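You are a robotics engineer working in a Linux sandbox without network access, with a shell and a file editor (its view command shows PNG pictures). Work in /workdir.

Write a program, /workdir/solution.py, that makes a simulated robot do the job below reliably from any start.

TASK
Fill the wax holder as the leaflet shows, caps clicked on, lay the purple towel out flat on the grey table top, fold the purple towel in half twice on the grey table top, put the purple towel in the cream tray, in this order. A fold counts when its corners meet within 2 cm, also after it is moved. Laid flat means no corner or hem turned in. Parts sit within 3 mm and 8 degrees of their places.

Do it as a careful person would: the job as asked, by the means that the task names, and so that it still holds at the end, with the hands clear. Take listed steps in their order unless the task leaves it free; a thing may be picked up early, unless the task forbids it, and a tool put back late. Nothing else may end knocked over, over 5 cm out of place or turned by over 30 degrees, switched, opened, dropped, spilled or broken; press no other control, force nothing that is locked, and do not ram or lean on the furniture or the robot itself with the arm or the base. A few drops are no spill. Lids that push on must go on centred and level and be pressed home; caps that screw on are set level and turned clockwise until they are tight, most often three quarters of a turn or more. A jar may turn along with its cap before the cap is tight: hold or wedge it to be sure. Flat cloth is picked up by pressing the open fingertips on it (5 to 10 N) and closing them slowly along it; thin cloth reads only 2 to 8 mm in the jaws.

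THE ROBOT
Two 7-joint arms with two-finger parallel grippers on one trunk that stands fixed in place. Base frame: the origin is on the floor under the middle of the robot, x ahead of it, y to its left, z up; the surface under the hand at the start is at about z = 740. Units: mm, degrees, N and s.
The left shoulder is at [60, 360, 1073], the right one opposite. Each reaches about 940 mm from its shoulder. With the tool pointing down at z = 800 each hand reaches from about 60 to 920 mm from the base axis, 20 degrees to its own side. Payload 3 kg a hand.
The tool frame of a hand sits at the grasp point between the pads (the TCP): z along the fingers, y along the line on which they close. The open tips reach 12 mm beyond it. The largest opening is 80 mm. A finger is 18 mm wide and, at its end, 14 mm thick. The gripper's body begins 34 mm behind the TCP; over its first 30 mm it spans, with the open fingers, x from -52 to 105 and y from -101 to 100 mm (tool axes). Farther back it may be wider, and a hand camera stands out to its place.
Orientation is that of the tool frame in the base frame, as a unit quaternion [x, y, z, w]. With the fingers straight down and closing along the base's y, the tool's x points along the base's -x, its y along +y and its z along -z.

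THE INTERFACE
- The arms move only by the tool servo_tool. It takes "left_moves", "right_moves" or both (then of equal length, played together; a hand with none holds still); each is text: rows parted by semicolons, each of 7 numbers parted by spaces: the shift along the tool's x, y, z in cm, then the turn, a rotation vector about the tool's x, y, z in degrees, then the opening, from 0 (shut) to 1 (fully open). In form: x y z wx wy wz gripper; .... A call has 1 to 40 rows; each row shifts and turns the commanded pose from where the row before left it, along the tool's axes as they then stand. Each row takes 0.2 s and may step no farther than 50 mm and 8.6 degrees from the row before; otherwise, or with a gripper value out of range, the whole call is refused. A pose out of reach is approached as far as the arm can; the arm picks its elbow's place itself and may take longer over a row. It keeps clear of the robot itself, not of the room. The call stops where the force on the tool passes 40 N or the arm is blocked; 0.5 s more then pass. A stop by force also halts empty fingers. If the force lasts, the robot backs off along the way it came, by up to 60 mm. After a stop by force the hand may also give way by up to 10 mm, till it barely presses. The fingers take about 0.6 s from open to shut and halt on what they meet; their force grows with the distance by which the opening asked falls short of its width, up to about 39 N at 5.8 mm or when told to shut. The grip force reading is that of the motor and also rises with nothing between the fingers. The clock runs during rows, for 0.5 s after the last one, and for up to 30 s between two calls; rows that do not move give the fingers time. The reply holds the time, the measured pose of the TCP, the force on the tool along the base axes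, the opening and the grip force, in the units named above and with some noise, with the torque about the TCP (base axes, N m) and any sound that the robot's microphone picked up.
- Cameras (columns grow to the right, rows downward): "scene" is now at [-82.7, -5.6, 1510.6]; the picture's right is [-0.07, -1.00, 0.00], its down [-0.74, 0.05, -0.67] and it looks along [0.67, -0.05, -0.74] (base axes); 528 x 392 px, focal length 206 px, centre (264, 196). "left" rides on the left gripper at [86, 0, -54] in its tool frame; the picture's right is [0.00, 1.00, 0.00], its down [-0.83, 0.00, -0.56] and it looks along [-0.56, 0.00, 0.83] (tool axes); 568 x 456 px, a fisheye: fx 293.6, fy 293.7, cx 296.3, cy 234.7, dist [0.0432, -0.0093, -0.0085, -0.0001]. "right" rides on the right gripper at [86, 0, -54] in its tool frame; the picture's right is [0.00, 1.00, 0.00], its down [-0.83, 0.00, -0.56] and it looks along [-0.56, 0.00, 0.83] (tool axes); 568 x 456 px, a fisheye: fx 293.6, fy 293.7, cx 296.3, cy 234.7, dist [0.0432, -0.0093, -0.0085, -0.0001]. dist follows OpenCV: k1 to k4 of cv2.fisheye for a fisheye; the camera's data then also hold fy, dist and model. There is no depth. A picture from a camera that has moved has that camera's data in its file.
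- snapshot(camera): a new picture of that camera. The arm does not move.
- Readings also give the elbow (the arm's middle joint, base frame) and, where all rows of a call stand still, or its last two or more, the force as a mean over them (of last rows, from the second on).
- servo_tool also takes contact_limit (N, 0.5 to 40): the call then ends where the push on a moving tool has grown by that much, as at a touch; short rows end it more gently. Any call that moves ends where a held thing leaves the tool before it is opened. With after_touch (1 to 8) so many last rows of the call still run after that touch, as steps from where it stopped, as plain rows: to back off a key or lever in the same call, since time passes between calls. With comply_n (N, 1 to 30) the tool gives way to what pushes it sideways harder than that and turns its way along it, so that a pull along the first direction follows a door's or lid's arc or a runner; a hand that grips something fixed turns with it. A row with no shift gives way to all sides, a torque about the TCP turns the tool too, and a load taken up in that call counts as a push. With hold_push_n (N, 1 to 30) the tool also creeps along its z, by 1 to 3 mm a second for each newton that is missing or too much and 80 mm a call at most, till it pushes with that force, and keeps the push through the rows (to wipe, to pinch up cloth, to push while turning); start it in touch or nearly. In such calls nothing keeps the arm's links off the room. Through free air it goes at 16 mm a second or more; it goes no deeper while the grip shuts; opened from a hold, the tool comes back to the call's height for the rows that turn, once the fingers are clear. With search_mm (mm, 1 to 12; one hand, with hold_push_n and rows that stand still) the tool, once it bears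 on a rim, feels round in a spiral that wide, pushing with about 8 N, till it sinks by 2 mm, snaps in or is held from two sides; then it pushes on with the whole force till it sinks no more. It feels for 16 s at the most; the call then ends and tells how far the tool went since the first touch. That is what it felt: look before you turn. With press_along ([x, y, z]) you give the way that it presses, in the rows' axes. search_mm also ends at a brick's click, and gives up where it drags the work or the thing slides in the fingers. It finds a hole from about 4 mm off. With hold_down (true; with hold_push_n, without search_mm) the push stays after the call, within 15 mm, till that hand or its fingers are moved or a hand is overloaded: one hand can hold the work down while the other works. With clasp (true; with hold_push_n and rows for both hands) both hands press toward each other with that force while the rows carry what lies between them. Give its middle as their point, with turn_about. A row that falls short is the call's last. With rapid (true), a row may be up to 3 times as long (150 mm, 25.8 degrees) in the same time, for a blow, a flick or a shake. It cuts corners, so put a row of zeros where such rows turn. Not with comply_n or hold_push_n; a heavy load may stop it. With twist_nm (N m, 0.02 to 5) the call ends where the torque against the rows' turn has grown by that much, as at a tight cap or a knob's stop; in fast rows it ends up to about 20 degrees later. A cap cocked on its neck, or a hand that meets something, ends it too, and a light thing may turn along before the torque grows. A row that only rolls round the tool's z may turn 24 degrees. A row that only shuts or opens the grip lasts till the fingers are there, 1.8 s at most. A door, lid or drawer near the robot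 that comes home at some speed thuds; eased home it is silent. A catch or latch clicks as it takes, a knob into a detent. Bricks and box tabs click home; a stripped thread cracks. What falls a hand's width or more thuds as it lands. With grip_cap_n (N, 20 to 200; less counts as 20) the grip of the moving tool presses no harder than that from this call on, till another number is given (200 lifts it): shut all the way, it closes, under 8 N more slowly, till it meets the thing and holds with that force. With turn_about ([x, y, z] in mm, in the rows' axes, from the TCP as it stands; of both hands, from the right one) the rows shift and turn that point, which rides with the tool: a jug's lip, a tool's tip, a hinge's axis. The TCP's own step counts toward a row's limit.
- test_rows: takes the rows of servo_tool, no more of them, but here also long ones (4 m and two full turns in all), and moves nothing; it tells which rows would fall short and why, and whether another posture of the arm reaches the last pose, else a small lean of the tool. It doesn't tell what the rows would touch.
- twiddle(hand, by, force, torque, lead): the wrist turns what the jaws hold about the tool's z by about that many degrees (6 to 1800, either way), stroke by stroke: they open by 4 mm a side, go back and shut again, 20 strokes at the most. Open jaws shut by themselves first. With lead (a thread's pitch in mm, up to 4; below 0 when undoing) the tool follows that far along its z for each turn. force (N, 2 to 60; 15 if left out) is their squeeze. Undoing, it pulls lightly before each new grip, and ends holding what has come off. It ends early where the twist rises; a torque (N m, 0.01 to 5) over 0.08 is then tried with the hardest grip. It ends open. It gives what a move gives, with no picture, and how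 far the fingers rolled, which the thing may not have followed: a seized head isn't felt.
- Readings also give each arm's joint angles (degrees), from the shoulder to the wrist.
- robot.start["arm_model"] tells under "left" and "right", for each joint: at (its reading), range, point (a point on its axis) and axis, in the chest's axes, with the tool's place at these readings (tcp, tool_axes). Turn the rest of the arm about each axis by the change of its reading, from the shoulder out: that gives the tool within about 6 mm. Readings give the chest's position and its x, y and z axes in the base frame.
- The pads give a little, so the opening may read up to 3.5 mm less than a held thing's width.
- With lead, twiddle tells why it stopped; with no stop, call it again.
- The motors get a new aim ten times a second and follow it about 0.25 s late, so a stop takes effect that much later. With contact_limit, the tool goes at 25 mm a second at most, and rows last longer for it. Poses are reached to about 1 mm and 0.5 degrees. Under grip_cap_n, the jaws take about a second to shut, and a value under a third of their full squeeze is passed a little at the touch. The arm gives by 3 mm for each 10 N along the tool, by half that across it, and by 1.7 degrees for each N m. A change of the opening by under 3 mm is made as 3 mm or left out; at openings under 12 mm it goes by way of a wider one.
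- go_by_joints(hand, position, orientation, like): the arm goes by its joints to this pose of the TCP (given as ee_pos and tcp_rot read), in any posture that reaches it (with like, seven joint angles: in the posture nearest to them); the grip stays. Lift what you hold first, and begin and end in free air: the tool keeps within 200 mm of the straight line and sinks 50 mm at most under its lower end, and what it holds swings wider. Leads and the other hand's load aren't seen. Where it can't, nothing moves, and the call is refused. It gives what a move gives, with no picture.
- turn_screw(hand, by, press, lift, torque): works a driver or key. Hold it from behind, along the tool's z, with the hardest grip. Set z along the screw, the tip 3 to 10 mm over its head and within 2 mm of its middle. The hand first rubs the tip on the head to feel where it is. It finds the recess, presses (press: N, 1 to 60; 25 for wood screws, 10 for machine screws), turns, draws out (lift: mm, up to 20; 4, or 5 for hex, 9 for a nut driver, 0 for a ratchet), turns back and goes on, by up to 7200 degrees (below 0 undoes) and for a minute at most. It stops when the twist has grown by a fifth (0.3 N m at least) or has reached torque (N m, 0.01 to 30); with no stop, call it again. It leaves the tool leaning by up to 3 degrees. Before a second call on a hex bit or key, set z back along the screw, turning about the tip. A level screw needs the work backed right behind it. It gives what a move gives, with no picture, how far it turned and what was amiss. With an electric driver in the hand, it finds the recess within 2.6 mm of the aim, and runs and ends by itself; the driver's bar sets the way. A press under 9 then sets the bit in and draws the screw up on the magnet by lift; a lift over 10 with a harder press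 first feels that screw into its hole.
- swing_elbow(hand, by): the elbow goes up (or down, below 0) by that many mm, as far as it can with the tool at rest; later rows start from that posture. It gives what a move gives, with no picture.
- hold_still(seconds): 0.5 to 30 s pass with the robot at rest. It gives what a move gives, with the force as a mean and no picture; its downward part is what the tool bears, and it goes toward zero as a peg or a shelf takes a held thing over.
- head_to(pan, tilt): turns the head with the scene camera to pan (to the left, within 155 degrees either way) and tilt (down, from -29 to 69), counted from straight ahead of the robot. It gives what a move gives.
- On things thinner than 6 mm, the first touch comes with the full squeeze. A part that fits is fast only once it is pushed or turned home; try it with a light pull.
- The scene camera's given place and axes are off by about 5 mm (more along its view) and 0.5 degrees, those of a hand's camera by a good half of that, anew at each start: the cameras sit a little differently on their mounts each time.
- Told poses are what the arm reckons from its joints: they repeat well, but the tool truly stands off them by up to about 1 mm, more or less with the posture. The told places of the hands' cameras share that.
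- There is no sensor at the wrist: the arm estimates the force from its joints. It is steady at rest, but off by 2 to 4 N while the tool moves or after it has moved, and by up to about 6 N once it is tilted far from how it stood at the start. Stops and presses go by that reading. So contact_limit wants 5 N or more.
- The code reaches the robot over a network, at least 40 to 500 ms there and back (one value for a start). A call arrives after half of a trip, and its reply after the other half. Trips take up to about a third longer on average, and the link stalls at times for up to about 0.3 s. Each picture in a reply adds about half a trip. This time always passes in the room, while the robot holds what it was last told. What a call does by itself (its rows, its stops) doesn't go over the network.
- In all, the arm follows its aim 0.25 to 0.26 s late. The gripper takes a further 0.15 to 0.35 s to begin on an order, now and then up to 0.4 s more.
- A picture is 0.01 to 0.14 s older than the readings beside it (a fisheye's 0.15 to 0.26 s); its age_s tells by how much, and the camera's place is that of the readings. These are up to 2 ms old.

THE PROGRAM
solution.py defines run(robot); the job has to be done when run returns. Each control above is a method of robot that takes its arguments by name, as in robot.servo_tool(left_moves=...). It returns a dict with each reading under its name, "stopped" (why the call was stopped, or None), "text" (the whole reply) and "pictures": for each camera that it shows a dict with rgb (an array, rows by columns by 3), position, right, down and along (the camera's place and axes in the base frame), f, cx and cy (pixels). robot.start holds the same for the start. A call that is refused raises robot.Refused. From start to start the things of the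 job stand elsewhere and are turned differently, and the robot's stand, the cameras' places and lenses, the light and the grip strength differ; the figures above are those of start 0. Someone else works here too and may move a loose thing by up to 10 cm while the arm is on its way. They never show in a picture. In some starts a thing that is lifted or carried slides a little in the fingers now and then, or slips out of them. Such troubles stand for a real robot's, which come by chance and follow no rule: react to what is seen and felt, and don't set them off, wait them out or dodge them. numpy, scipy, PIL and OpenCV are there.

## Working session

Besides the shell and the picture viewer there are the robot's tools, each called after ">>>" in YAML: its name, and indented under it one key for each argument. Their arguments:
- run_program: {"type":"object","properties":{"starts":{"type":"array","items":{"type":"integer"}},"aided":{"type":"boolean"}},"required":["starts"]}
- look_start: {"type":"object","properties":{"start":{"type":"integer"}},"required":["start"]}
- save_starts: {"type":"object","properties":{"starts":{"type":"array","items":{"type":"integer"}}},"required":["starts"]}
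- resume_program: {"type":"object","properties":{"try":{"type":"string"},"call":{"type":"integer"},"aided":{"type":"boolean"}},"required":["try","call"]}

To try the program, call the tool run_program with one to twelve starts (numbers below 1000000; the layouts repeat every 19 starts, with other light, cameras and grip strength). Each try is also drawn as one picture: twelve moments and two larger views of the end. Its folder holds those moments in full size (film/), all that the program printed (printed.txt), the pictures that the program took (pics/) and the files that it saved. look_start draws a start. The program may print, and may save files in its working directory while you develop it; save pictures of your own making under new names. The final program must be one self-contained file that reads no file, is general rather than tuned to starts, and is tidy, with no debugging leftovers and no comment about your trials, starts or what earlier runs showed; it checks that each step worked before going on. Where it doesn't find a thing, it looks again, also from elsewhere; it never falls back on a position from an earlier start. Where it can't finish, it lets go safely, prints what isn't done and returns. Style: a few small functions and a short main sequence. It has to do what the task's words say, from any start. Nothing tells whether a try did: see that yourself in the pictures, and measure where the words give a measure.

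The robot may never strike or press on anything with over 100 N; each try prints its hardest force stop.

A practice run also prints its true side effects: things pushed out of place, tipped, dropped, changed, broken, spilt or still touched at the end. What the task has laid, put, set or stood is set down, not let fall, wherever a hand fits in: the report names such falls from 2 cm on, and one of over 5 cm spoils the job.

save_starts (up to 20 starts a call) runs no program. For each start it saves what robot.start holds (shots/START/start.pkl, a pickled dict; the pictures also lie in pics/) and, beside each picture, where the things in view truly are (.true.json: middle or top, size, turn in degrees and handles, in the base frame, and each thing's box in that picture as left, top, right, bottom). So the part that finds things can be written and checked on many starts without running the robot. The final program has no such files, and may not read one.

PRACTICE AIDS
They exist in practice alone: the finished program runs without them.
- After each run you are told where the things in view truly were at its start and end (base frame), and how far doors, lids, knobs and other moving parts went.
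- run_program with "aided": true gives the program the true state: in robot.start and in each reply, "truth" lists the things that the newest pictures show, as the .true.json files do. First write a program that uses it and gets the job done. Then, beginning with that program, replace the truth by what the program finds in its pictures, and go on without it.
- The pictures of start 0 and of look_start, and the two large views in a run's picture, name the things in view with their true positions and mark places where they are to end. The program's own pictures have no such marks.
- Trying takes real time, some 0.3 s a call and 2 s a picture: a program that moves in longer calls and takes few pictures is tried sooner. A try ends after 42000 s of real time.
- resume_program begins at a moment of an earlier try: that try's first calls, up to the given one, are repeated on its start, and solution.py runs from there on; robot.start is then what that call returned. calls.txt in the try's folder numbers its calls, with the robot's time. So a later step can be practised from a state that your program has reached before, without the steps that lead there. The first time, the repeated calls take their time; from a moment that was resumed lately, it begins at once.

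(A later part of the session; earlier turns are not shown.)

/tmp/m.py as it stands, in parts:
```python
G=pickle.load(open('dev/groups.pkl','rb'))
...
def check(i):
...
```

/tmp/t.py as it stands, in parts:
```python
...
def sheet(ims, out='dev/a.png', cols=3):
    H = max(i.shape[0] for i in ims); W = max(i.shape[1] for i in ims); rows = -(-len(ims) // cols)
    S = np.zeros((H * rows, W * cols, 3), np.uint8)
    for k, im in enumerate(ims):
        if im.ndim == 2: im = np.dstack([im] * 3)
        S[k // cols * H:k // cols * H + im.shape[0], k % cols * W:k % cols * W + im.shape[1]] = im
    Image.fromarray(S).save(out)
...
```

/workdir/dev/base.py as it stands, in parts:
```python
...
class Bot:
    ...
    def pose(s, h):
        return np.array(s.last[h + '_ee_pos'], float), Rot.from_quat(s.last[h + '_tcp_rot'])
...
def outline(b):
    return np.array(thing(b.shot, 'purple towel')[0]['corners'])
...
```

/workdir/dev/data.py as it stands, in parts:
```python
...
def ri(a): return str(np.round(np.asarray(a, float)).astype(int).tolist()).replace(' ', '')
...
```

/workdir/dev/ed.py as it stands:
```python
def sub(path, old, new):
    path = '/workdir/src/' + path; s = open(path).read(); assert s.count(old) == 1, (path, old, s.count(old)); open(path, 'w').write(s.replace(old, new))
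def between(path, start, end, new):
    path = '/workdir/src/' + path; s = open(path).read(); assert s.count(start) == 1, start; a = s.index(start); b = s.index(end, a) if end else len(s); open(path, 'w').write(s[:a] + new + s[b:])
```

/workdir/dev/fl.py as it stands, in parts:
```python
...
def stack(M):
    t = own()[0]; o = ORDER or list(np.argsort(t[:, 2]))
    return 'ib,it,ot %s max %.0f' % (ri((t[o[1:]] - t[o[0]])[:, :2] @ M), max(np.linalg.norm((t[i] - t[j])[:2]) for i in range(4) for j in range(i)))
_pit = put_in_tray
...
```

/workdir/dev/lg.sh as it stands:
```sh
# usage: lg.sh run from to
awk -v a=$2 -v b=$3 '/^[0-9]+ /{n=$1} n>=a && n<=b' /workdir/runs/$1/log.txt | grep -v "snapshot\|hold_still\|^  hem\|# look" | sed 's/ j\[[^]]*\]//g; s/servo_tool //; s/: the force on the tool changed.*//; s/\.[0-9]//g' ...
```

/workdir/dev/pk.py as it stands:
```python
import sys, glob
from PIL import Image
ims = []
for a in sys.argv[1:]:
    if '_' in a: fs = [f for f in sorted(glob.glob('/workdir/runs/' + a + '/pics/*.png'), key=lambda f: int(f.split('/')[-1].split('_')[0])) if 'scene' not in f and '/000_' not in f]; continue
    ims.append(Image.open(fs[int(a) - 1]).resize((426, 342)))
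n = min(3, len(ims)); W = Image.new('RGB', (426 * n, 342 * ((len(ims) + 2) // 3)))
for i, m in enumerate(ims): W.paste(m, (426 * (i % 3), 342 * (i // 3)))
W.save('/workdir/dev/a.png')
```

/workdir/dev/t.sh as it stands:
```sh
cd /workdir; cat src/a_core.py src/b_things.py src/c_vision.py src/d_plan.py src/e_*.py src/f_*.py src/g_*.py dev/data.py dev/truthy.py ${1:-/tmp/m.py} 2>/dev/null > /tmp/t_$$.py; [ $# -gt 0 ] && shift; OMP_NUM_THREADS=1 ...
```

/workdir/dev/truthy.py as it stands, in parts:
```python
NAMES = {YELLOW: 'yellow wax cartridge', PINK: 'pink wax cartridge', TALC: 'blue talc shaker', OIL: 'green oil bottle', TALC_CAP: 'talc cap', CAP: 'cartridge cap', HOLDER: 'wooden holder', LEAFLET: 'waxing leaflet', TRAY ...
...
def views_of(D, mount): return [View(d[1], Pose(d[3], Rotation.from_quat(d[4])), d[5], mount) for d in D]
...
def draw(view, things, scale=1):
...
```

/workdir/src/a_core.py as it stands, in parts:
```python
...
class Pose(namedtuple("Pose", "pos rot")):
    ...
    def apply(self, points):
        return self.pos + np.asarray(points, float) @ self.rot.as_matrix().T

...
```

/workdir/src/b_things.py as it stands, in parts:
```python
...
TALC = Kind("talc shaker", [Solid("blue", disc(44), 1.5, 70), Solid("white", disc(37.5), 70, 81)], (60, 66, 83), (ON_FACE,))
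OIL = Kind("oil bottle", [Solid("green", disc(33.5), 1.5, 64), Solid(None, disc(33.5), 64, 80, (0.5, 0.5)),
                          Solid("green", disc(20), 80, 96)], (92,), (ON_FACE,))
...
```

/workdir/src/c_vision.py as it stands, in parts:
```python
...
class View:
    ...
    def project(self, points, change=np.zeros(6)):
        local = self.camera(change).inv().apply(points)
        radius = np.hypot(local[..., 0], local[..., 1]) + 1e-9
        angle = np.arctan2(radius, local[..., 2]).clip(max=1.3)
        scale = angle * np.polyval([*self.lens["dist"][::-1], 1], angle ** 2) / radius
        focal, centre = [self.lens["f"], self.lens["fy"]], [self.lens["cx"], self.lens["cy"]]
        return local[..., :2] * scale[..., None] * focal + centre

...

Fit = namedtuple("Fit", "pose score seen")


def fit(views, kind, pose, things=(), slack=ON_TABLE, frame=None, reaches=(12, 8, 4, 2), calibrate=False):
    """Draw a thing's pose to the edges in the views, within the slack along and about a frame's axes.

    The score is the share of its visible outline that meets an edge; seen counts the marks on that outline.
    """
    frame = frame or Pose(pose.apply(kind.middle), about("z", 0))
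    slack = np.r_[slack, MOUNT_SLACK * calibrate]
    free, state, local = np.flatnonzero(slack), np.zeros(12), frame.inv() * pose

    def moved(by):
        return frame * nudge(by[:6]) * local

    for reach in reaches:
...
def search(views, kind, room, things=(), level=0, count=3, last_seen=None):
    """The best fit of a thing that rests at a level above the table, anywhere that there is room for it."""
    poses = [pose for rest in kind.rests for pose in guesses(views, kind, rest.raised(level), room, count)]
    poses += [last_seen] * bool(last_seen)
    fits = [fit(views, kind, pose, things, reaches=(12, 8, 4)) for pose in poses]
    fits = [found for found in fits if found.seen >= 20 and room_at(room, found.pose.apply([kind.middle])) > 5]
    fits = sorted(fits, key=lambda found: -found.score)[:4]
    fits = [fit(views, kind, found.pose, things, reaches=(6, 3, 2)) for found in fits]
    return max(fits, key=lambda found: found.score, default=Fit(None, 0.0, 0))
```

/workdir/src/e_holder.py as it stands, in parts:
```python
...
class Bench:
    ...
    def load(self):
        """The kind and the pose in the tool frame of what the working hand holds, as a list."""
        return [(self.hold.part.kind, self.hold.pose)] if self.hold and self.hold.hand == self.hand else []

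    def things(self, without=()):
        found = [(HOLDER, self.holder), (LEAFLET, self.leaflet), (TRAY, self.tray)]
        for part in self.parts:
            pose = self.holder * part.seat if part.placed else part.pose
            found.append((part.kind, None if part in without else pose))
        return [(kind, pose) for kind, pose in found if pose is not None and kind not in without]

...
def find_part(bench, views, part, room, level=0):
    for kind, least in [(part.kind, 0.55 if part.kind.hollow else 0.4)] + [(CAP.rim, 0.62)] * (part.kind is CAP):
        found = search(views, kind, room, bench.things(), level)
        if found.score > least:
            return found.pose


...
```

```bash
cd /workdir && grep -n "oil bottle" runs/114_start401/log.txt | cut -c1-170 | head; cat dev/reg.py > /tmp/m.py; cat >> /tmp/m.py <<'E'
for i in (207,209,296): print([ri(t['centre']) for t in G[i]['T'] if t['name']==NAMES[TALC]])
b,V=check(299); print([(t['name'],ri(t['centre'])) for t in G[299]['T']])
p=b.parts[3]; print(ri(p.pose.apply(OIL.middle)), fit(V,OIL,p.pose,b.things([p])).seen)
sheet([draw(v,[(OIL,p.pose)]) for v in V],cols=2)
E
sh dev/t.sh
```

```text
35:   # search 2.2s oil bottle [228.2,482.5,740.0] y-5 t0 sc 0.77
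239:   # choose_grip 65.7s oil bottle c61 [228.2,482.5,832.0] y-155 t120 side 0
244:   # fit oil bottle -> [228.2,482.5,740.0] y-5 t0 d[0.0,0.0,0.0] sc 0.00 n64
245:   # fit oil bottle -> [228.2,482.5,740.0] y-5 t0 d[0.0,0.0,0.0] sc 0.00 n64
246:   # pick_up RAISED Surprise('the oil bottle is not where it was')
289:   # search 1.3s oil bottle [302.4,458.7,740.0] y10 t0 sc 0.65
337:   # choose_grip 65.4s oil bottle c58 [302.4,458.7,832.0] y100 t125 side 0
342:   # fit oil bottle -> [302.8,457.7,740.0] y10 t0 d[0.5,-1.0,0.0] sc 0.56 n72
343:   # fit oil bottle -> [302.8,457.7,740.0] y10 t0 d[0.5,-1.0,0.0] sc 0.56 n72
349:   # fit oil bottle -> [303.4,458.4,740.0] y10 t0 d[0.1,0.6,-0.0] sc 0.57 n88
['[662,259,780]']
['[638,353,780]']
['[638,353,780]']
299 114_start401 n4 10s miss=None H0.96 | yellow 0.71 | pink c 0.78 | talc s 0.79 | oil bo~ 0.83 ERR113 | talc c 0.93 | cartri 0.97 | cartri 0.98
[('wooden holder', '[316,310,757]'), ('yellow wax cartridge', '[580,12,800]'), ('pink wax cartridge', '[520,346,800]'), ('green oil bottle', '[302,458,788]'), ('blue talc shaker', '[502,137,780]'), ('cartridge cap', '[447,420,753]'), ('cartridge cap', '[296,116,753]'), ('talc cap', '[617,130,748]'), ('cream tray', '[365,-385,754]'), ('waxing leaflet', '[789,75,873]')]
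[197,485,756] 30
```

View /workdir/dev/a.png

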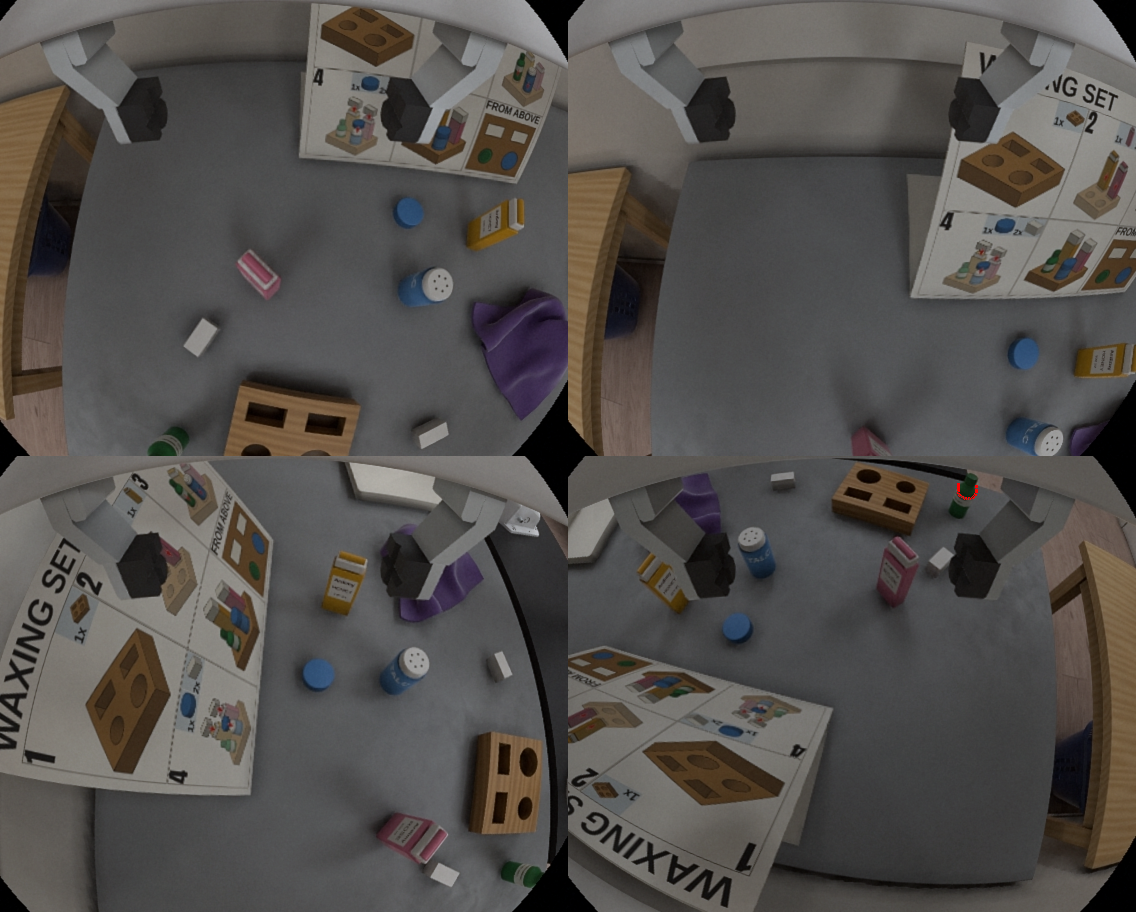

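```bash
cd /workdir && PYTHONPATH=dev python3 - <<'E'
from ed import *
sub('c_vision.py','''Fit = namedtuple("Fit", "pose score seen")
''','''class Fit(namedtuple("Fit", "pose score seen")):
    """The score is the share of a thing's visible outline that meets an edge; seen counts the marks on that outline."""

    def weight(self):
        return self.score * self.seen ** 0.4
''')
sub('c_vision.py','''    """Draw a thing's pose to the edges in the views, within the slack along and about a frame's axes.

    The score is the share of its visible outline that meets an edge; seen counts the marks on that outline.
    """''','''    """Draw a thing's pose to the edges in the views, within the slack along and about a frame's axes."""''')
sub('c_vision.py','''    fits = sorted(fits, key=lambda found: -found.score)[:4]
    fits = [fit(views, kind, found.pose, things, reaches=(6, 3, 2)) for found in fits]
    return max(fits, key=lambda found: found.score, default=Fit(None, 0.0, 0))''','''    fits = [fit(views, kind, found.pose, things, reaches=(6, 3, 2)) for found in sorted(fits, key=Fit.weight)[-4:]]
    return max(fits, key=Fit.weight, default=Fit(None, 0.0, 0))''')
sub('e_holder.py','0.55 if part.kind.hollow else 0.4)','0.55 if part.kind.hollow else 0.44)')
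E
cat dev/reg.py > /tmp/m.py; cat >> /tmp/m.py <<'E'
I=[299,296,297,209,207,208,27,41,95,96,125,157,162,168,210,253,261,92,150,180,82,173]
for i in I[int(sys.argv[1])::2]: check(i)
E
(sh dev/t.sh /tmp/m.py 0 > /tmp/o0 2>&1 &  sh dev/t.sh /tmp/m.py 1 > /tmp/o1 2>&1; wait); cat /tmp/o0 /tmp/o1 | sort -n | sed 's/miss=None//; s/start//'
```

```text
27 073_157 n8 18s  H0.92 | yellow~ 0.76 | pink c~ 0.80 | talc s 0.82 | oil bo~ 0.60 | talc c 0.92 | cartri 0.96 | cartri~ 0.97
41 073_157 n8 9s  H0.62 | talc c~ 0.90 | cartri 0.96 | cartri~ 0.97
82 080_234 n8 10s  H0.71 | talc s~ 0.86 | oil bo 0.61 | talc c 0.95 | cartri 0.99 | cartri 0.98
92 080_240 n8 14s  H0.87 | pink c~ 0.78 | talc s 0.69 | oil bo 0.58 | talc c 0.94 | cartri 0.93 | cartri 0.96
95 080_240 n8 9s  H0.68 | cartri~ 0.95 | cartri 0.96
96 080_240 n4 6s  H0.68 | cartri~ 0.96 | cartri 0.99
125 083_258 n8 17s miss=yellow cartridge H0.55 | yellow NONE [11,28] | pink c NONE [11] | talc s NONE [7] | oil bo NONE [0] | talc c NONE [0] | cartri~ 0.87
150 102_338 n10 15s  H0.88 | pink c~ 0.80 | talc s 0.75 | oil bo 0.57 | talc c 0.91 | cartri 0.95 | cartri 0.97
157 102_338 n4 5s  H0.70 | talc c 0.77 | cartri 0.98 | cartri 0.97
162 102_338 n10 11s  H0.66 | talc c 0.72 | cartri 0.95 | cartri 0.97
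168 102_338 n4 5s  H0.69 | talc c~ 0.97 | cartri 0.97 | cartri 0.97
173 104_338 n10 11s  H0.66 | talc c 0.74 | cartri 0.96 | cartri 0.97
180 105_308 n10 13s  H0.75 | talc s~ 0.91 | oil bo 0.59 | talc c 0.96 | cartri 0.96 | cartri 0.96
207 110_358 n4 10s miss=talc shaker H0.89 | yellow 0.63 | pink c 0.70 | talc s NONE [41] | oil bo 0.56 | talc c 0.96 | cartri 0.99 | cartri 0.91
208 110_358 n4 11s miss=yellow cartridge H0.45 | yellow NONE [7,19] | pink c NONE [7] | talc s NONE [23] | oil bo NONE [0] | talc c NONE [32] | cartri 0.95
209 110_359 n4 10s miss=talc shaker H0.97 | yellow 0.71 | pink c 0.74 | talc s NONE [36] | oil bo 0.65 | talc c 0.91 | cartri 0.99 | cartri 0.99
210 110_359 n10 11s  H0.67 | cartri~ 0.96 | cartri 0.98
253 112_372 n4 9s miss=pink cartridge H0.56 | pink c NONE [12] | talc s NONE [7] | oil bo NONE [0] | talc c NONE [0] | cartri~ 0.98
261 114_383 n10 17s  H0.82 | pink c~ 0.82 | talc s 0.74 | oil bo 0.61 | talc c 0.96 | cartri 0.96 | cartri 0.97
296 114_397 n4 11s miss=talc shaker H0.95 | yellow 0.58 | pink c 0.73 | talc s NONE [40] | oil bo 0.65 | talc c 0.95 | cartri 0.99 | cartri 0.99
297 114_397 n8 17s  H0.95 | yellow 0.59 | pink c 0.73 | talc s 0.73 | oil bo 0.60 | talc c 0.94 | cartri 0.97 | cartri 0.98
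299 114_401 n4 10s  H0.96 | yellow 0.71 | pink c 0.78 | talc s 0.79 | oil bo 0.66 | talc c 0.93 | cartri 0.98 | cartri 0.97
```

```bash
cd /workdir && for d in runs/11[0-4]_*; do echo "== ${d#runs/} $(grep -c '^looking' $d/printed.txt)"; grep "^F2\|^ turn_t\|^ square\|^ put_in\|^\[\[" $d/printed.txt | tail -8 | sed 's/ib,it,ot//; s/^F2.*|/F2/' | cut -c1-62 | grep -v turn_t; done
```

```text
== 110_start350 20
F2  [[5,-2],[41,-16],[5,-4]] max 44
== 110_start351 1
F2  [[11,-2],[24,-9],[9,-7]] max 25
 square  [[7,-4],[7,-11],[1,-6]] max 13 z0,7,36 [-267,-120][-1
 put_in  [[5,0],[14,-5],[-1,3]] max 17 z5,5,28 [-54,-109][105,
 square  [[6,0],[16,-3],[-1,0]] max 17 z5,6,25 [-66,-77][100,1
 square  [[3,-1],[8,-5],[-3,-1]] max 12 z5,6,31 [-36,-85][113,
== 110_start352 0
== 110_start353 3
F2  [[4,-8],[20,-10],[2,0]] max 22
 square  [[1,-9],[8,-11],[-4,-1]] max 16 z5,4,29 [-269,-117][-
 put_in  [[-1,3],[10,4],[-5,13]] max 17 z5,8,19 [-58,-111][99,
 square  [[-1,3],[11,4],[-5,4]] max 16 z4,7,17 [-58,-65][102,1
 square  [[-2,3],[7,2],[-5,3]] max 12 z5,7,18 [-37,-72][113,14
== 110_start355 0
F2  [[3,0],[12,-1],[-13,-2]] max 25
== 110_start358 0
F2  [[5,0],[21,-11],[4,-6]] max 24
 square  [[5,0],[10,-11],[-1,-4]] max 15 z9,6,31 [-269,-115][-
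 put_in  [[1,12],[12,10],[-6,16]] max 19 z2,4,22 [-59,-108][10
 square  [[1,12],[13,10],[-5,15]] max 19 z0,4,21 [-55,-67][107
 square  [[1,12],[8,10],[-7,15]] max 17 z1,4,24 [-37,-74][114,
== 110_start359 1
F2  [[11,0],[29,-4],[7,-2]] max 29
 square  [[3,-3],[8,-7],[-4,-4]] max 12 z6,7,38 [-267,-119][-1
 put_in  [[3,7],[17,6],[-5,16]] max 24 z5,3,25 [-57,-108][104,
 square  [[3,7],[17,6],[-5,15]] max 24 z5,3,25 [-59,-72][105,1
 square  [[0,6],[5,5],[-3,14]] max 14 z7,0,27 [-35,-79][112,14
== 110_start360 2
F2  [[11,-11],[13,-11],[-3,2]] max 21
 square  [[8,-12],[8,-13],[-3,2]] max 19 z4,10,23 [-270,-112][
 put_in  [[9,-8],[13,-9],[0,5]] max 19 z4,9,13 [-59,-112][97,1
 square  [[8,-7],[12,-7],[-2,0]] max 16 z4,9,12 [-58,-66][100,
 square  [[4,-9],[4,-11],[-2,1]] max 13 z3,9,23 [-34,-75][113,
== 111_start350 21
== 112_start362 3
F2  [[6,-9],[15,-12],[-6,0]] max 24
 square  [[5,-9],[9,-13],[-10,-3]] max 21 z4,13,33 [-269,-113]
 put_in  [[9,-2],[17,-4],[-3,7]] max 23 z4,8,24 [-67,-120][100
 square  [[8,-2],[16,-4],[-4,1]] max 21 z4,8,23 [-61,-68][102,
 square  [[8,-4],[8,-4],[-7,4]] max 17 z2,10,30 [-36,-74][115,
== 112_start363 13
== 112_start365 4
F2  [[9,-10],[15,-16],[-1,-9]] max 22
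F2  [[7,5],[9,0],[-15,5]] max 25
 square  [[0,4],[0,-1],[-13,5]] max 14 z5,12,39 [-274,-119][-1
 put_in  [[4,5],[9,1],[-19,10]] max 29 z8,11,24 [-59,-111][108
 square  [[6,4],[10,0],[-22,4]] max 32 z8,11,26 [-52,-64][110,
 square  [[3,4],[8,0],[-25,4]] max 33 z7,9,27 [-39,-72][113,13
== 112_start366 1
F2  [[16,-3],[21,-6],[9,-5]] max 22
 square  [[9,-5],[13,-7],[5,-7]] max 15 z0,4,37 [-269,-115][-1
 put_in  [[14,-2],[18,-2],[7,8]] max 18 z1,6,23 [-57,-112][99,
 square  [[14,-1],[18,-3],[9,0]] max 18 z1,4,23 [-60,-68][99,1
 square  [[10,-2],[14,-4],[7,0]] max 15 z0,4,23 [-37,-77][113,
== 112_start367 0
F2  [[13,-1],[25,-3],[3,-2]] max 25
 square  [[3,-3],[8,-7],[-3,-6]] max 11 z5,6,38 [-269,-120][-1
 put_in  [[12,10],[22,9],[0,10]] max 24 z1,2,23 [-61,-108][106
 square  [[12,9],[22,8],[0,9]] max 23 z1,3,23 [-55,-67][110,13
 square  [[6,9],[12,8],[4,9]] max 14 z0,0,36 [-32,-74][115,140
== 112_start368 1
F2  [[11,-7],[17,-6],[4,-3]] max 17
 square  [[8,-7],[8,-7],[2,-4]] max 11 z3,9,31 [-267,-114][-12
 put_in  [[4,1],[11,4],[-5,9]] max 17 z5,9,19 [-59,-107][98,10
 square  [[4,2],[11,5],[-4,5]] max 15 z5,9,17 [-59,-66][97,136
 square  [[1,3],[4,5],[-5,8]] max 9 z5,9,28 [-33,-73][114,137]
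== 112_start369 2
F2  [[5,-8],[10,-2],[-8,-2]] max 18
 square  [[4,-9],[6,-3],[-6,-1]] max 13 z5,9,25 [-267,-113][-1
 put_in  [[-4,8],[6,7],[-13,19]] max 23 z2,5,16 [-62,-104][101
 square  [[-4,9],[6,8],[-12,17]] max 21 z2,5,15 [-61,-69][101,
 square  [[-5,7],[0,6],[-7,17]] max 18 z1,5,24 [-35,-77][113,1
== 112_start371 0
F2  [[-1,-1],[13,-11],[-8,-7]] max 21
 square  [[-1,-2],[8,-13],[-7,-7]] max 16 z6,15,23 [-271,-118]
 put_in  [[1,-10],[17,-15],[1,-21]] max 23 z6,14,19 [-64,-102]
 square  [[2,-1],[17,-6],[0,-11]] max 18 z6,13,19 [-60,-71][10
 square  [[3,-2],[12,-8],[1,-13]] max 14 z6,13,20 [-39,-78][11
== 112_start372 5
F2  [[9,-8],[0,-2],[-24,2]] max 35
 square  [[4,-7],[3,-4],[-17,1]] max 22 z7,17,24 [-266,-117][-
 put_in  [[17,-7],[13,-8],[-6,-9]] max 23 z0,9,24 [-60,-105][9
 square  [[18,-2],[14,-2],[-7,-1]] max 25 z0,9,24 [-55,-69][10
 square  [[12,-3],[12,-4],[-6,-3]] max 18 z0,13,27 [-38,-77][1
== 112_start379 0
F2  [[9,-4],[14,-9],[5,-6]] max 17
 square  [[9,-5],[9,-10],[3,-7]] max 13 z7,12,26 [-267,-113][-
 put_in  [[-2,-1],[7,-6],[-8,1]] max 17 z6,11,19 [-65,-104][10
 square  [[-2,-1],[7,-5],[-8,0]] max 16 z6,11,19 [-66,-72][98,
 square  [[0,-1],[5,-4],[-6,2]] max 13 z6,10,20 [-36,-71][112,
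== 113_start365 0
[[105,127,7],[108,131,14],[113,127,16],[80,131,34]] gap 33
[[114,128,7],[113,130,13],[118,126,15],[87,131,36]] gap 31
[[117,125,7],[115,128,13],[120,124,15],[97,130,39]] gap 24
[[119,124,7],[118,127,13],[123,123,15],[102,130,41]] gap 22
 square  [[-1,3],[4,-1],[-17,6]] max 22 z6,0,33 [-27,-75][123,
[[119,124,7],[118,127,13],[123,123,16],[102,130,40]] gap 22
== 114_start380 0
F2  [[9,-6],[19,-14],[-5,2]] max 29
 square  [[7,-7],[7,-14],[-6,1]] max 20 z3,8,24 [-269,-113][-1
 put_in  [[5,-6],[12,-7],[-8,8]] max 25 z6,13,16 [-57,-108][10
 square  [[6,-3],[11,-6],[-8,0]] max 20 z4,9,12 [-62,-67][95,1
 square  [[3,-8],[3,-13],[-4,0]] max 15 z4,10,22 [-31,-75][114
[[109,131,7],[112,123,11],[112,118,17],[105,131,29]] gap 15
[[117,128,7],[120,120,11],[120,115,17],[114,129,33]] gap 15
== 114_start382 0
F2  [[11,-9],[24,-15],[6,-5]] max 28
 square  [[3,-8],[8,-13],[0,-6]] max 15 z3,3,32 [-267,-113][-1
 put_in  [[7,0],[15,2],[-5,12]] max 22 z4,7,24 [-61,-112][99,1
 square  [[7,0],[14,2],[-5,4]] max 19 z4,7,24 [-62,-64][100,14
 square  [[4,0],[8,0],[-8,5]] max 17 z4,7,30 [-33,-72][115,141
[[104,129,7],[108,129,11],[112,129,14],[96,134,37]] gap 17
[[111,127,7],[114,127,10],[116,127,15],[108,131,41]] gap 9
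== 114_start383 2
F2  [[12,-2],[25,-1],[-1,4]] max 27
 square  [[8,-2],[8,-3],[-6,2]] max 15 z1,8,34 [-271,-117][-12
 put_in  [[9,-6],[18,-6],[-8,8]] max 30 z2,4,22 [-58,-110][105
 square  [[9,-5],[18,-5],[-8,0]] max 26 z2,4,23 [-58,-65][106,
 square  [[5,-5],[10,-5],[-13,2]] max 24 z0,2,28 [-38,-73][112
[[102,131,7],[107,126,7],[112,126,9],[89,133,35]] gap 24
[[108,129,7],[112,124,7],[117,123,8],[102,132,39]] gap 17
== 114_start388 10
F2  [[11,-9],[28,-1],[3,-1]] max 28
 square  [[2,-10],[7,-2],[-4,-2]] max 11 z4,6,38 [-263,-119][-
 put_in  [[8,-7],[20,-4],[6,-42]] max 42 z1,5,36 [-55,-123][10
 square  [[8,-6],[20,-3],[8,-34]] max 35 z1,5,31 [-55,-78][107
 square  [[4,-5],[9,-2],[11,-32]] max 34 z0,0,34 [-32,-77][117
[[103,128,7],[112,126,7],[107,123,7],[114,96,41]] gap 34
[[118,121,7],[114,118,8],[110,123,9],[119,102,47]] gap 23
== 114_start389 4
F2  [[10,-1],[21,-6],[-1,-9]] max 22
 square  [[7,-4],[11,-9],[-3,-9]] max 14 z8,8,30 [-266,-118][-
 put_in  [[10,-10],[21,-11],[4,-12]] max 24 z4,6,22 [-60,-108]
 square  [[10,0],[22,-1],[3,-1]] max 22 z5,8,22 [-62,-73][102,
 square  [[9,-1],[16,-5],[5,-4]] max 17 z7,5,27 [-37,-81][113,
[[97,133,9],[113,128,14],[106,132,16],[102,129,36]] gap 17
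[[114,127,13],[107,133,13],[110,131,17],[107,124,50]] gap 9
== 114_start392 2
== 114_start393 1
F2  [[11,-6],[20,-4],[-3,3]] max 25
 square  [[7,-6],[7,-6],[-9,4]] max 19 z3,9,34 [-269,-112][-12
 put_in  [[2,4],[11,-1],[-15,13]] max 30 z6,8,23 [-61,-122][10
 square  [[2,4],[11,0],[-21,4]] max 32 z5,11,25 [-57,-69][107,
 square  [[-2,4],[2,-1],[-25,7]] max 28 z5,9,28 [-35,-75][114,
[[111,125,7],[109,129,12],[113,124,16],[86,132,35]] gap 28
[[117,124,7],[113,127,12],[116,122,16],[99,132,40]] gap 20
== 114_start394 0
F2  [[6,-1],[26,-14],[17,-6]] max 30
 square  [[4,-3],[8,-12],[8,-4]] max 14 z10,0,29 [-268,-116][-
 put_in  [[2,1],[18,-2],[5,6]] max 18 z5,1,26 [-55,-114][102,1
 square  [[3,0],[19,-2],[6,6]] max 19 z6,1,25 [-56,-77][104,14
 square  [[1,1],[7,-2],[4,4]] max 7 z7,0,31 [-37,-84][113,141]
[[105,124,7],[112,122,7],[106,125,14],[108,128,38]] gap 7
[[114,122,7],[119,121,7],[116,124,14],[122,125,40]] gap 8
== 114_start395 1
== 114_start396 0
F2  [[10,0],[26,-5],[12,-12]] max 27
 square  [[6,-2],[11,-7],[1,-13]] max 13 z6,6,38 [-269,-112][-
 put_in  [[8,-5],[17,-4],[1,-11]] max 17 z2,5,26 [-57,-103][10
 square  [[10,-3],[17,-1],[1,-3]] max 17 z2,5,26 [-61,-69][99,
 square  [[10,-2],[11,-2],[1,-8]] max 12 z1,7,34 [-36,-76][113
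[[101,132,7],[111,130,8],[112,130,14],[102,124,41]] gap 12
[[112,129,7],[120,127,7],[119,127,14],[113,120,44]] gap 10
== 114_start397 0
== 114_start401 3
F2  [[7,-10],[23,-10],[9,-7]] max 25
 square  [[1,-10],[6,-9],[-6,-5]] max 13 z5,7,42 [-266,-116][-
 put_in  [[5,0],[18,3],[-3,13]] max 23 z5,6,22 [-57,-106][108,
 square  [[5,0],[17,3],[-3,5]] max 20 z5,6,22 [-58,-65][106,14
 square  [[2,-1],[8,1],[-4,5]] max 13 z6,6,29 [-33,-74][115,14
[[104,128,7],[112,129,13],[106,127,13],[100,133,36]] gap 13
[[117,125,7],[111,124,12],[117,127,14],[106,129,48]] gap 12
```

```bash
cd /workdir && cat dev/top.py | head -40; cat > /tmp/m.py <<'E'
ims=[]
for s in (388,393,383,394,401,380):
    fs=sorted(glob.glob('runs/114_start%d/d*.pkl'%s))
    for f in fs[-2:]:
        d=pickle.load(open(f,'rb')); v=views_of([d],d[6])[0]; t=[t for t in d[2] if 'towel' in t['name']][0]
        P=np.array(t['own_corners'],float); c=v.project(P.mean(0)[None])[0]
        im=cv2.resize(cv2.getRectSubPix((v.rgb*130/v.level).clip(0,255).astype(np.uint8),(130,130),tuple(c)),(390,390),interpolation=cv2.INTER_CUBIC)
        for p in (v.project(P)-c)*3+195: cv2.circle(im,tuple(np.round(p).astype(int).tolist()),2,(255,255,0),-1)
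        ims.append(im)
sheet(ims,cols=4)
E
sh dev/t.sh
```

```text
import re
S=[]
for f in sorted(glob.glob('runs/*/log.txt')):
    fo=f[:-8]
    if int(fo[5:8])<94: continue
    L=open(f).read().split('\n')
    I=[i for i,l in enumerate(L) if re.search(r'#  (square|put_in|turn_t) ',l)]
    if len(I)<5 or 'square' not in L[I[-1]] or 'put_in' not in L[I[-3]]: continue
    row=[]
    for i in I[-5:]:
        k=[re.search(r'look d(\d+)',x)[1] for x in L[i-4:i] if '# look' in x][-1]
        d=pickle.load(open(fo+'/d%s.pkl'%k,'rb'))
        tr=[t for t in d[2] if t['name']=='cream tray'][0]; tw=[t for t in d[2] if 'towel' in t['name']][0]
        F=standing(*tr['centre'][:2],tr['yaw']); own=F.inv().apply(tw['own_corners']); own=own[np.argsort(own[:,2])]
        row.append((d,F.pos,tr['yaw'],own))
    S.append((fo[5:],row))
pickle.dump(S,open('/tmp/top.pkl','wb')); print(len(S))
ims=[]
for n,row in sorted(S,key=lambda s:s[1][-1][3][-1,0]):
    d,p,y,own=row[-1]; F=standing(*p[:2],y); v=views_of([d],d[6])[0]
    g=np.stack(np.mgrid[130:50:-0.5,150:50:-0.5],-1); P=F.apply(np.dstack([g,np.full(g.shape[:2],30)]))
    im=(sample(v.rgb,v.project(P))*170/v.level).clip(0,255).astype(np.uint8).copy()
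    gap_=max(np.linalg.norm((a-b)[:2]) for a in own for b in own)
    cv2.circle(im,(int((150-own[-1,1])*2),int((130-own[-1,0])*2)),2,(255,0,0),-1)
    cv2.putText(im,'%s g%.0f x%.0f z%.0f'%(n[-3:],gap_,own[-1,0],own[-1,2]),(35,150),0,0.45,(255,255,0))
    ims.append(im)
print(F.inv().apply(v.camera().pos))
sheet(ims[:48],cols=8)
```

View /workdir/dev/a.png

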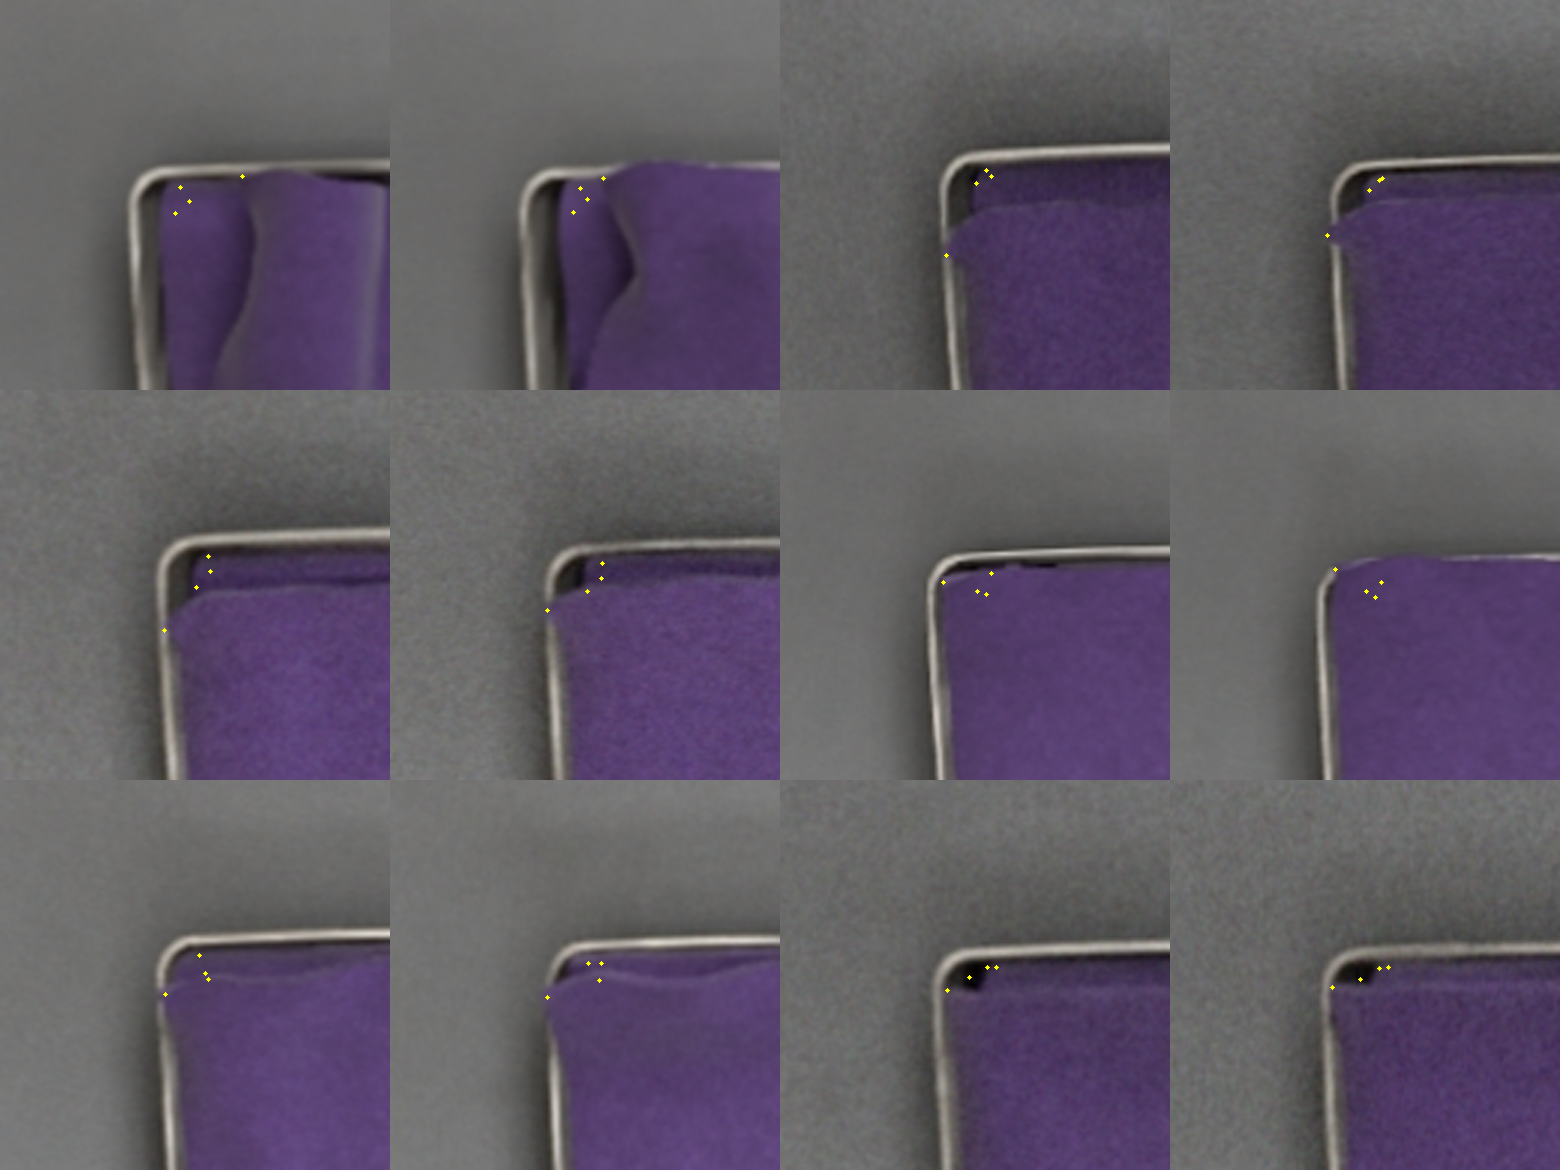

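```bash
cd /workdir && grep -n "did not turn\|F1 \|lay_flat ok" runs/114_start401/log.txt | head; W=150 sh dev/lg.sh 114_start401 432 470; grep -n "look d" runs/114_start401/log.txt | awk -F: '$1>700 && $1<790'
```

```text
643:   # == lay_flat ok call 414 t724
686:   # F1 w[3.8, 2.6] | l L390 seen[4,-2] end[-24,-46] moved[-3,-1] err[-6,-19] | r L389 seen[6,1] end[-24,18] moved[-1,1] err[-8,-10]
1327:   # == lay_flat ok call 946 t1788
1370:   # F1 w[4.1, 4.3] | l L374 seen[4,-1] end[-41,-44] moved[-6,0] err[-4,-16] | r L375 seen[0,1] end[-45,18] moved[-4,1] err[-11,-11]
432 {} | l n9 [573,94,778] F[0,-0,-0] w3/5 | r n9 [573,-139,778] F[-0,0,-0] w2/43 t758 []
433 {} | l n3 [574,94,762] F[1,-1,1] w3/5 | r n3 [573,-139,763] F[0,0,0] w2/44 t759 []
434 {} | l n25 [603,94,852] F[-0,-0,-0] w73/0 | r n25 [603,-139,853] F[0,0,-1] w71/0 t765 []
435 {} | l n7 [499,99,999] F[0,-0,0] w79/0 | r n7 [497,-120,999] F[0,0,-0] w79/0 t767 []
436 {} | r n18 [481,-519,1061] F[1,1,-1] w79/0 t772 []
437 go_by_joints {'hand': 'right', 'position': [481, -519, 1061], 'like': [0, 0, 0, 130, 0, 55, 0], 'orientation': [-0019999860001469983, 099993000073
438 {} | l n14 [499,100,999] F[0,-0,0] w79/0 | r n14 [497,-119,999] F[0,-1,-1] w79/0 t778 []
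   # OVER d075 seen [[394,135],[398,-162],[597,-167],[595,135]] sides [297,200,301,201] area 099 own [[588,-167,750],[589,120,753],[595,139,748],[596,
   #  is_folded True [297,200,301,201] 099
   # F1 w[3, 2] | l L390 seen[4,-2] end[-24,-46] moved[-3,-1] err[-6,-19] | r L389 seen[6,1] end[-24,18] moved[-1,1] err[-8,-10]
443 {} | l n18 [481,520,1062] F[1,-0,-0] w79/0 t786 []
444 go_by_joints {'hand': 'left', 'position': [481, 520, 1062], 'like': [0, 0, 0, 130, 0, 55, 0], 'orientation': [0009999945000453748, 099994500045374
445 {} | r n17 [496,-15,782] F[0,1,0] w79/0 t793 []
446 {'contact_limit': 6} | r n5 [495,-14,762] F[0,1,1] w79/0 t795 []
447 {'hold_push_n': 4} | r n4 [495,-14,760] F[0,-0,4] w79/0 t796 []
448 {'hold_push_n': 4} | r n27 [438,-41,759] F[0,3,3] w79/0 t802 []
   # REL d075 [('[438,-42,760]', 79)]
449 {} | r n9 [438,-43,841] F[-0,0,-1] w79/0 t805 []
450 {} | r n24 [478,-519,1061] F[1,1,-1] w79/0 t811 []
451 go_by_joints {'hand': 'right', 'position': [478, -519, 1061], 'like': [0, 0, 0, 130, 0, 55, 0], 'orientation': [00399996000059999, 099990000149997
452 {} | l n15 [440,66,1000] F[0,-1,-1] w79/0 | r n15 [438,-152,1000] F[0,-0,1] w79/0 t817 []
   # OVER d077 seen [[311,73],[281,-106],[577,-131],[589,69]] sides [181,298,200,278] area 046 own [[583,61,749],[331,70,753],[315,83,748],[571,73,750
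457 {} | l n2 [433,84,999] F[0,-0,-0] w79/0 | r n2 [433,-135,999] F[1,-1,0] w79/0 t821 []
   # OVER d079 seen [[307,75],[278,-104],[580,-129],[592,67]] sides [181,303,197,285] area 054 own [[583,61,749],[331,70,753],[315,83,748],[571,73,750
   # lies_flat 0s False
   # draw_nearer 0s False
   # choose_corners 0s [('left', '7', '[316,80]', '120', 1), ('right', '7', '[277,-102]', '-141', -1)]
462 {} | r n18 [478,-521,1059] F[1,-0,-2] w79/0 t830 []
463 go_by_joints {'hand': 'right', 'position': [478, -521, 1059], 'like': [0, 0, 0, 130, 0, 55, 0], 'orientation': [0009999955000303748, 0999955000303
464 test_rows {} tNone ['every row is in reach']
465 {} | l n10 [325,53,839] F[0,-1,1] w51/0 t834 []
468 {} | l n3 [327,53,784] F[1,-0,-0] w51/0 t837 []
469 {'contact_limit': 10} | l n6 [326,53,760] F[0,-0,5] w51/0 t840 ["stopped in row 6 (left hand)
470 {'hold_push_n': 7} | l n4 [326,53,759] F[1,-1,5] w52/0 t841 []
703:   # look d077
708:   # look d078
711:   # look d079
722:   # look d080
738:   # look d081
761:   # look d082
764:   # look d083
768:   # look d084
771:   # look d085
782:   # look d086
```

```bash
cd /workdir && python3 dev/pk.py 114_start401 74 75 76 77; grep -h "OVER" -A1 runs/11[24]_*/log.txt | grep -B1 "spin ok" | grep OVER | sed 's/own.*//' | cut -c1-140
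```

```text
   # OVER d096 seen [[526,75],[526,-125],[824,-117],[823,82]] sides [199,298,200,297] area 0.483 
   # OVER d144 seen [[525,72],[524,-126],[824,-119],[823,78]] sides [198,300,197,298] area 0.487 
   # OVER d085 seen [[487,19],[483,-182],[785,-174],[781,27]] sides [201,302,201,295] area 0.491 
   # OVER d134 seen [[480,15],[488,-185],[786,-167],[779,29]] sides [200,298,196,299] area 0.488 
   # OVER d078 seen [[415,68],[416,-130],[712,-132],[718,69]] sides [198,296,201,303] area 0.483 
   # OVER d111 seen [[366,95],[372,-102],[668,-95],[667,105]] sides [197,296,201,302] area 0.488 
   # OVER d079 seen [[529,75],[522,-125],[822,-127],[823,76]] sides [200,300,203,294] area 0.488 
   # OVER d120 seen [[518,21],[524,-180],[823,-169],[818,32]] sides [201,300,201,300] area 0.490 
   # OVER d079 seen [[442,-27],[438,-225],[735,-219],[732,-18]] sides [198,296,201,290] area 0.479 
   # OVER d157 seen [[476,109],[465,-89],[764,-99],[772,102]] sides [199,299,202,296] area 0.481 
   # OVER d060 seen [[473,49],[467,-152],[767,-152],[767,49]] sides [200,300,201,294] area 0.482 
   # OVER d074 seen [[436,56],[438,-142],[737,-125],[730,73]] sides [198,299,198,295] area 0.485 
   # OVER d070 seen [[292,69],[283,-129],[583,-136],[588,66]] sides [198,300,201,296] area 0.484 
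   # OVER d096 seen [[483,85],[469,-113],[767,-124],[777,75]] sides [199,299,199,294] area 0.481 
   # OVER d183 seen [[521,23],[521,-177],[821,-169],[818,30]] sides [200,299,200,297] area 0.488 
   # OVER d127 seen [[476,60],[474,-139],[773,-134],[773,64]] sides [199,299,198,297] area 0.486 
   # OVER d083 seen [[440,18],[435,-173],[733,-177],[736,22]] sides [191,298,200,297] area 0.473 
   # OVER d060 seen [[477,55],[481,-143],[779,-134],[776,68]] sides [198,299,201,300] area 0.489 
   # OVER d068 seen [[421,73],[422,-131],[720,-124],[720,76]] sides [204,298,200,299] area 0.489 
   # OVER d135 seen [[293,66],[288,-135],[587,-132],[587,69]] sides [202,299,201,294] area 0.486 
```

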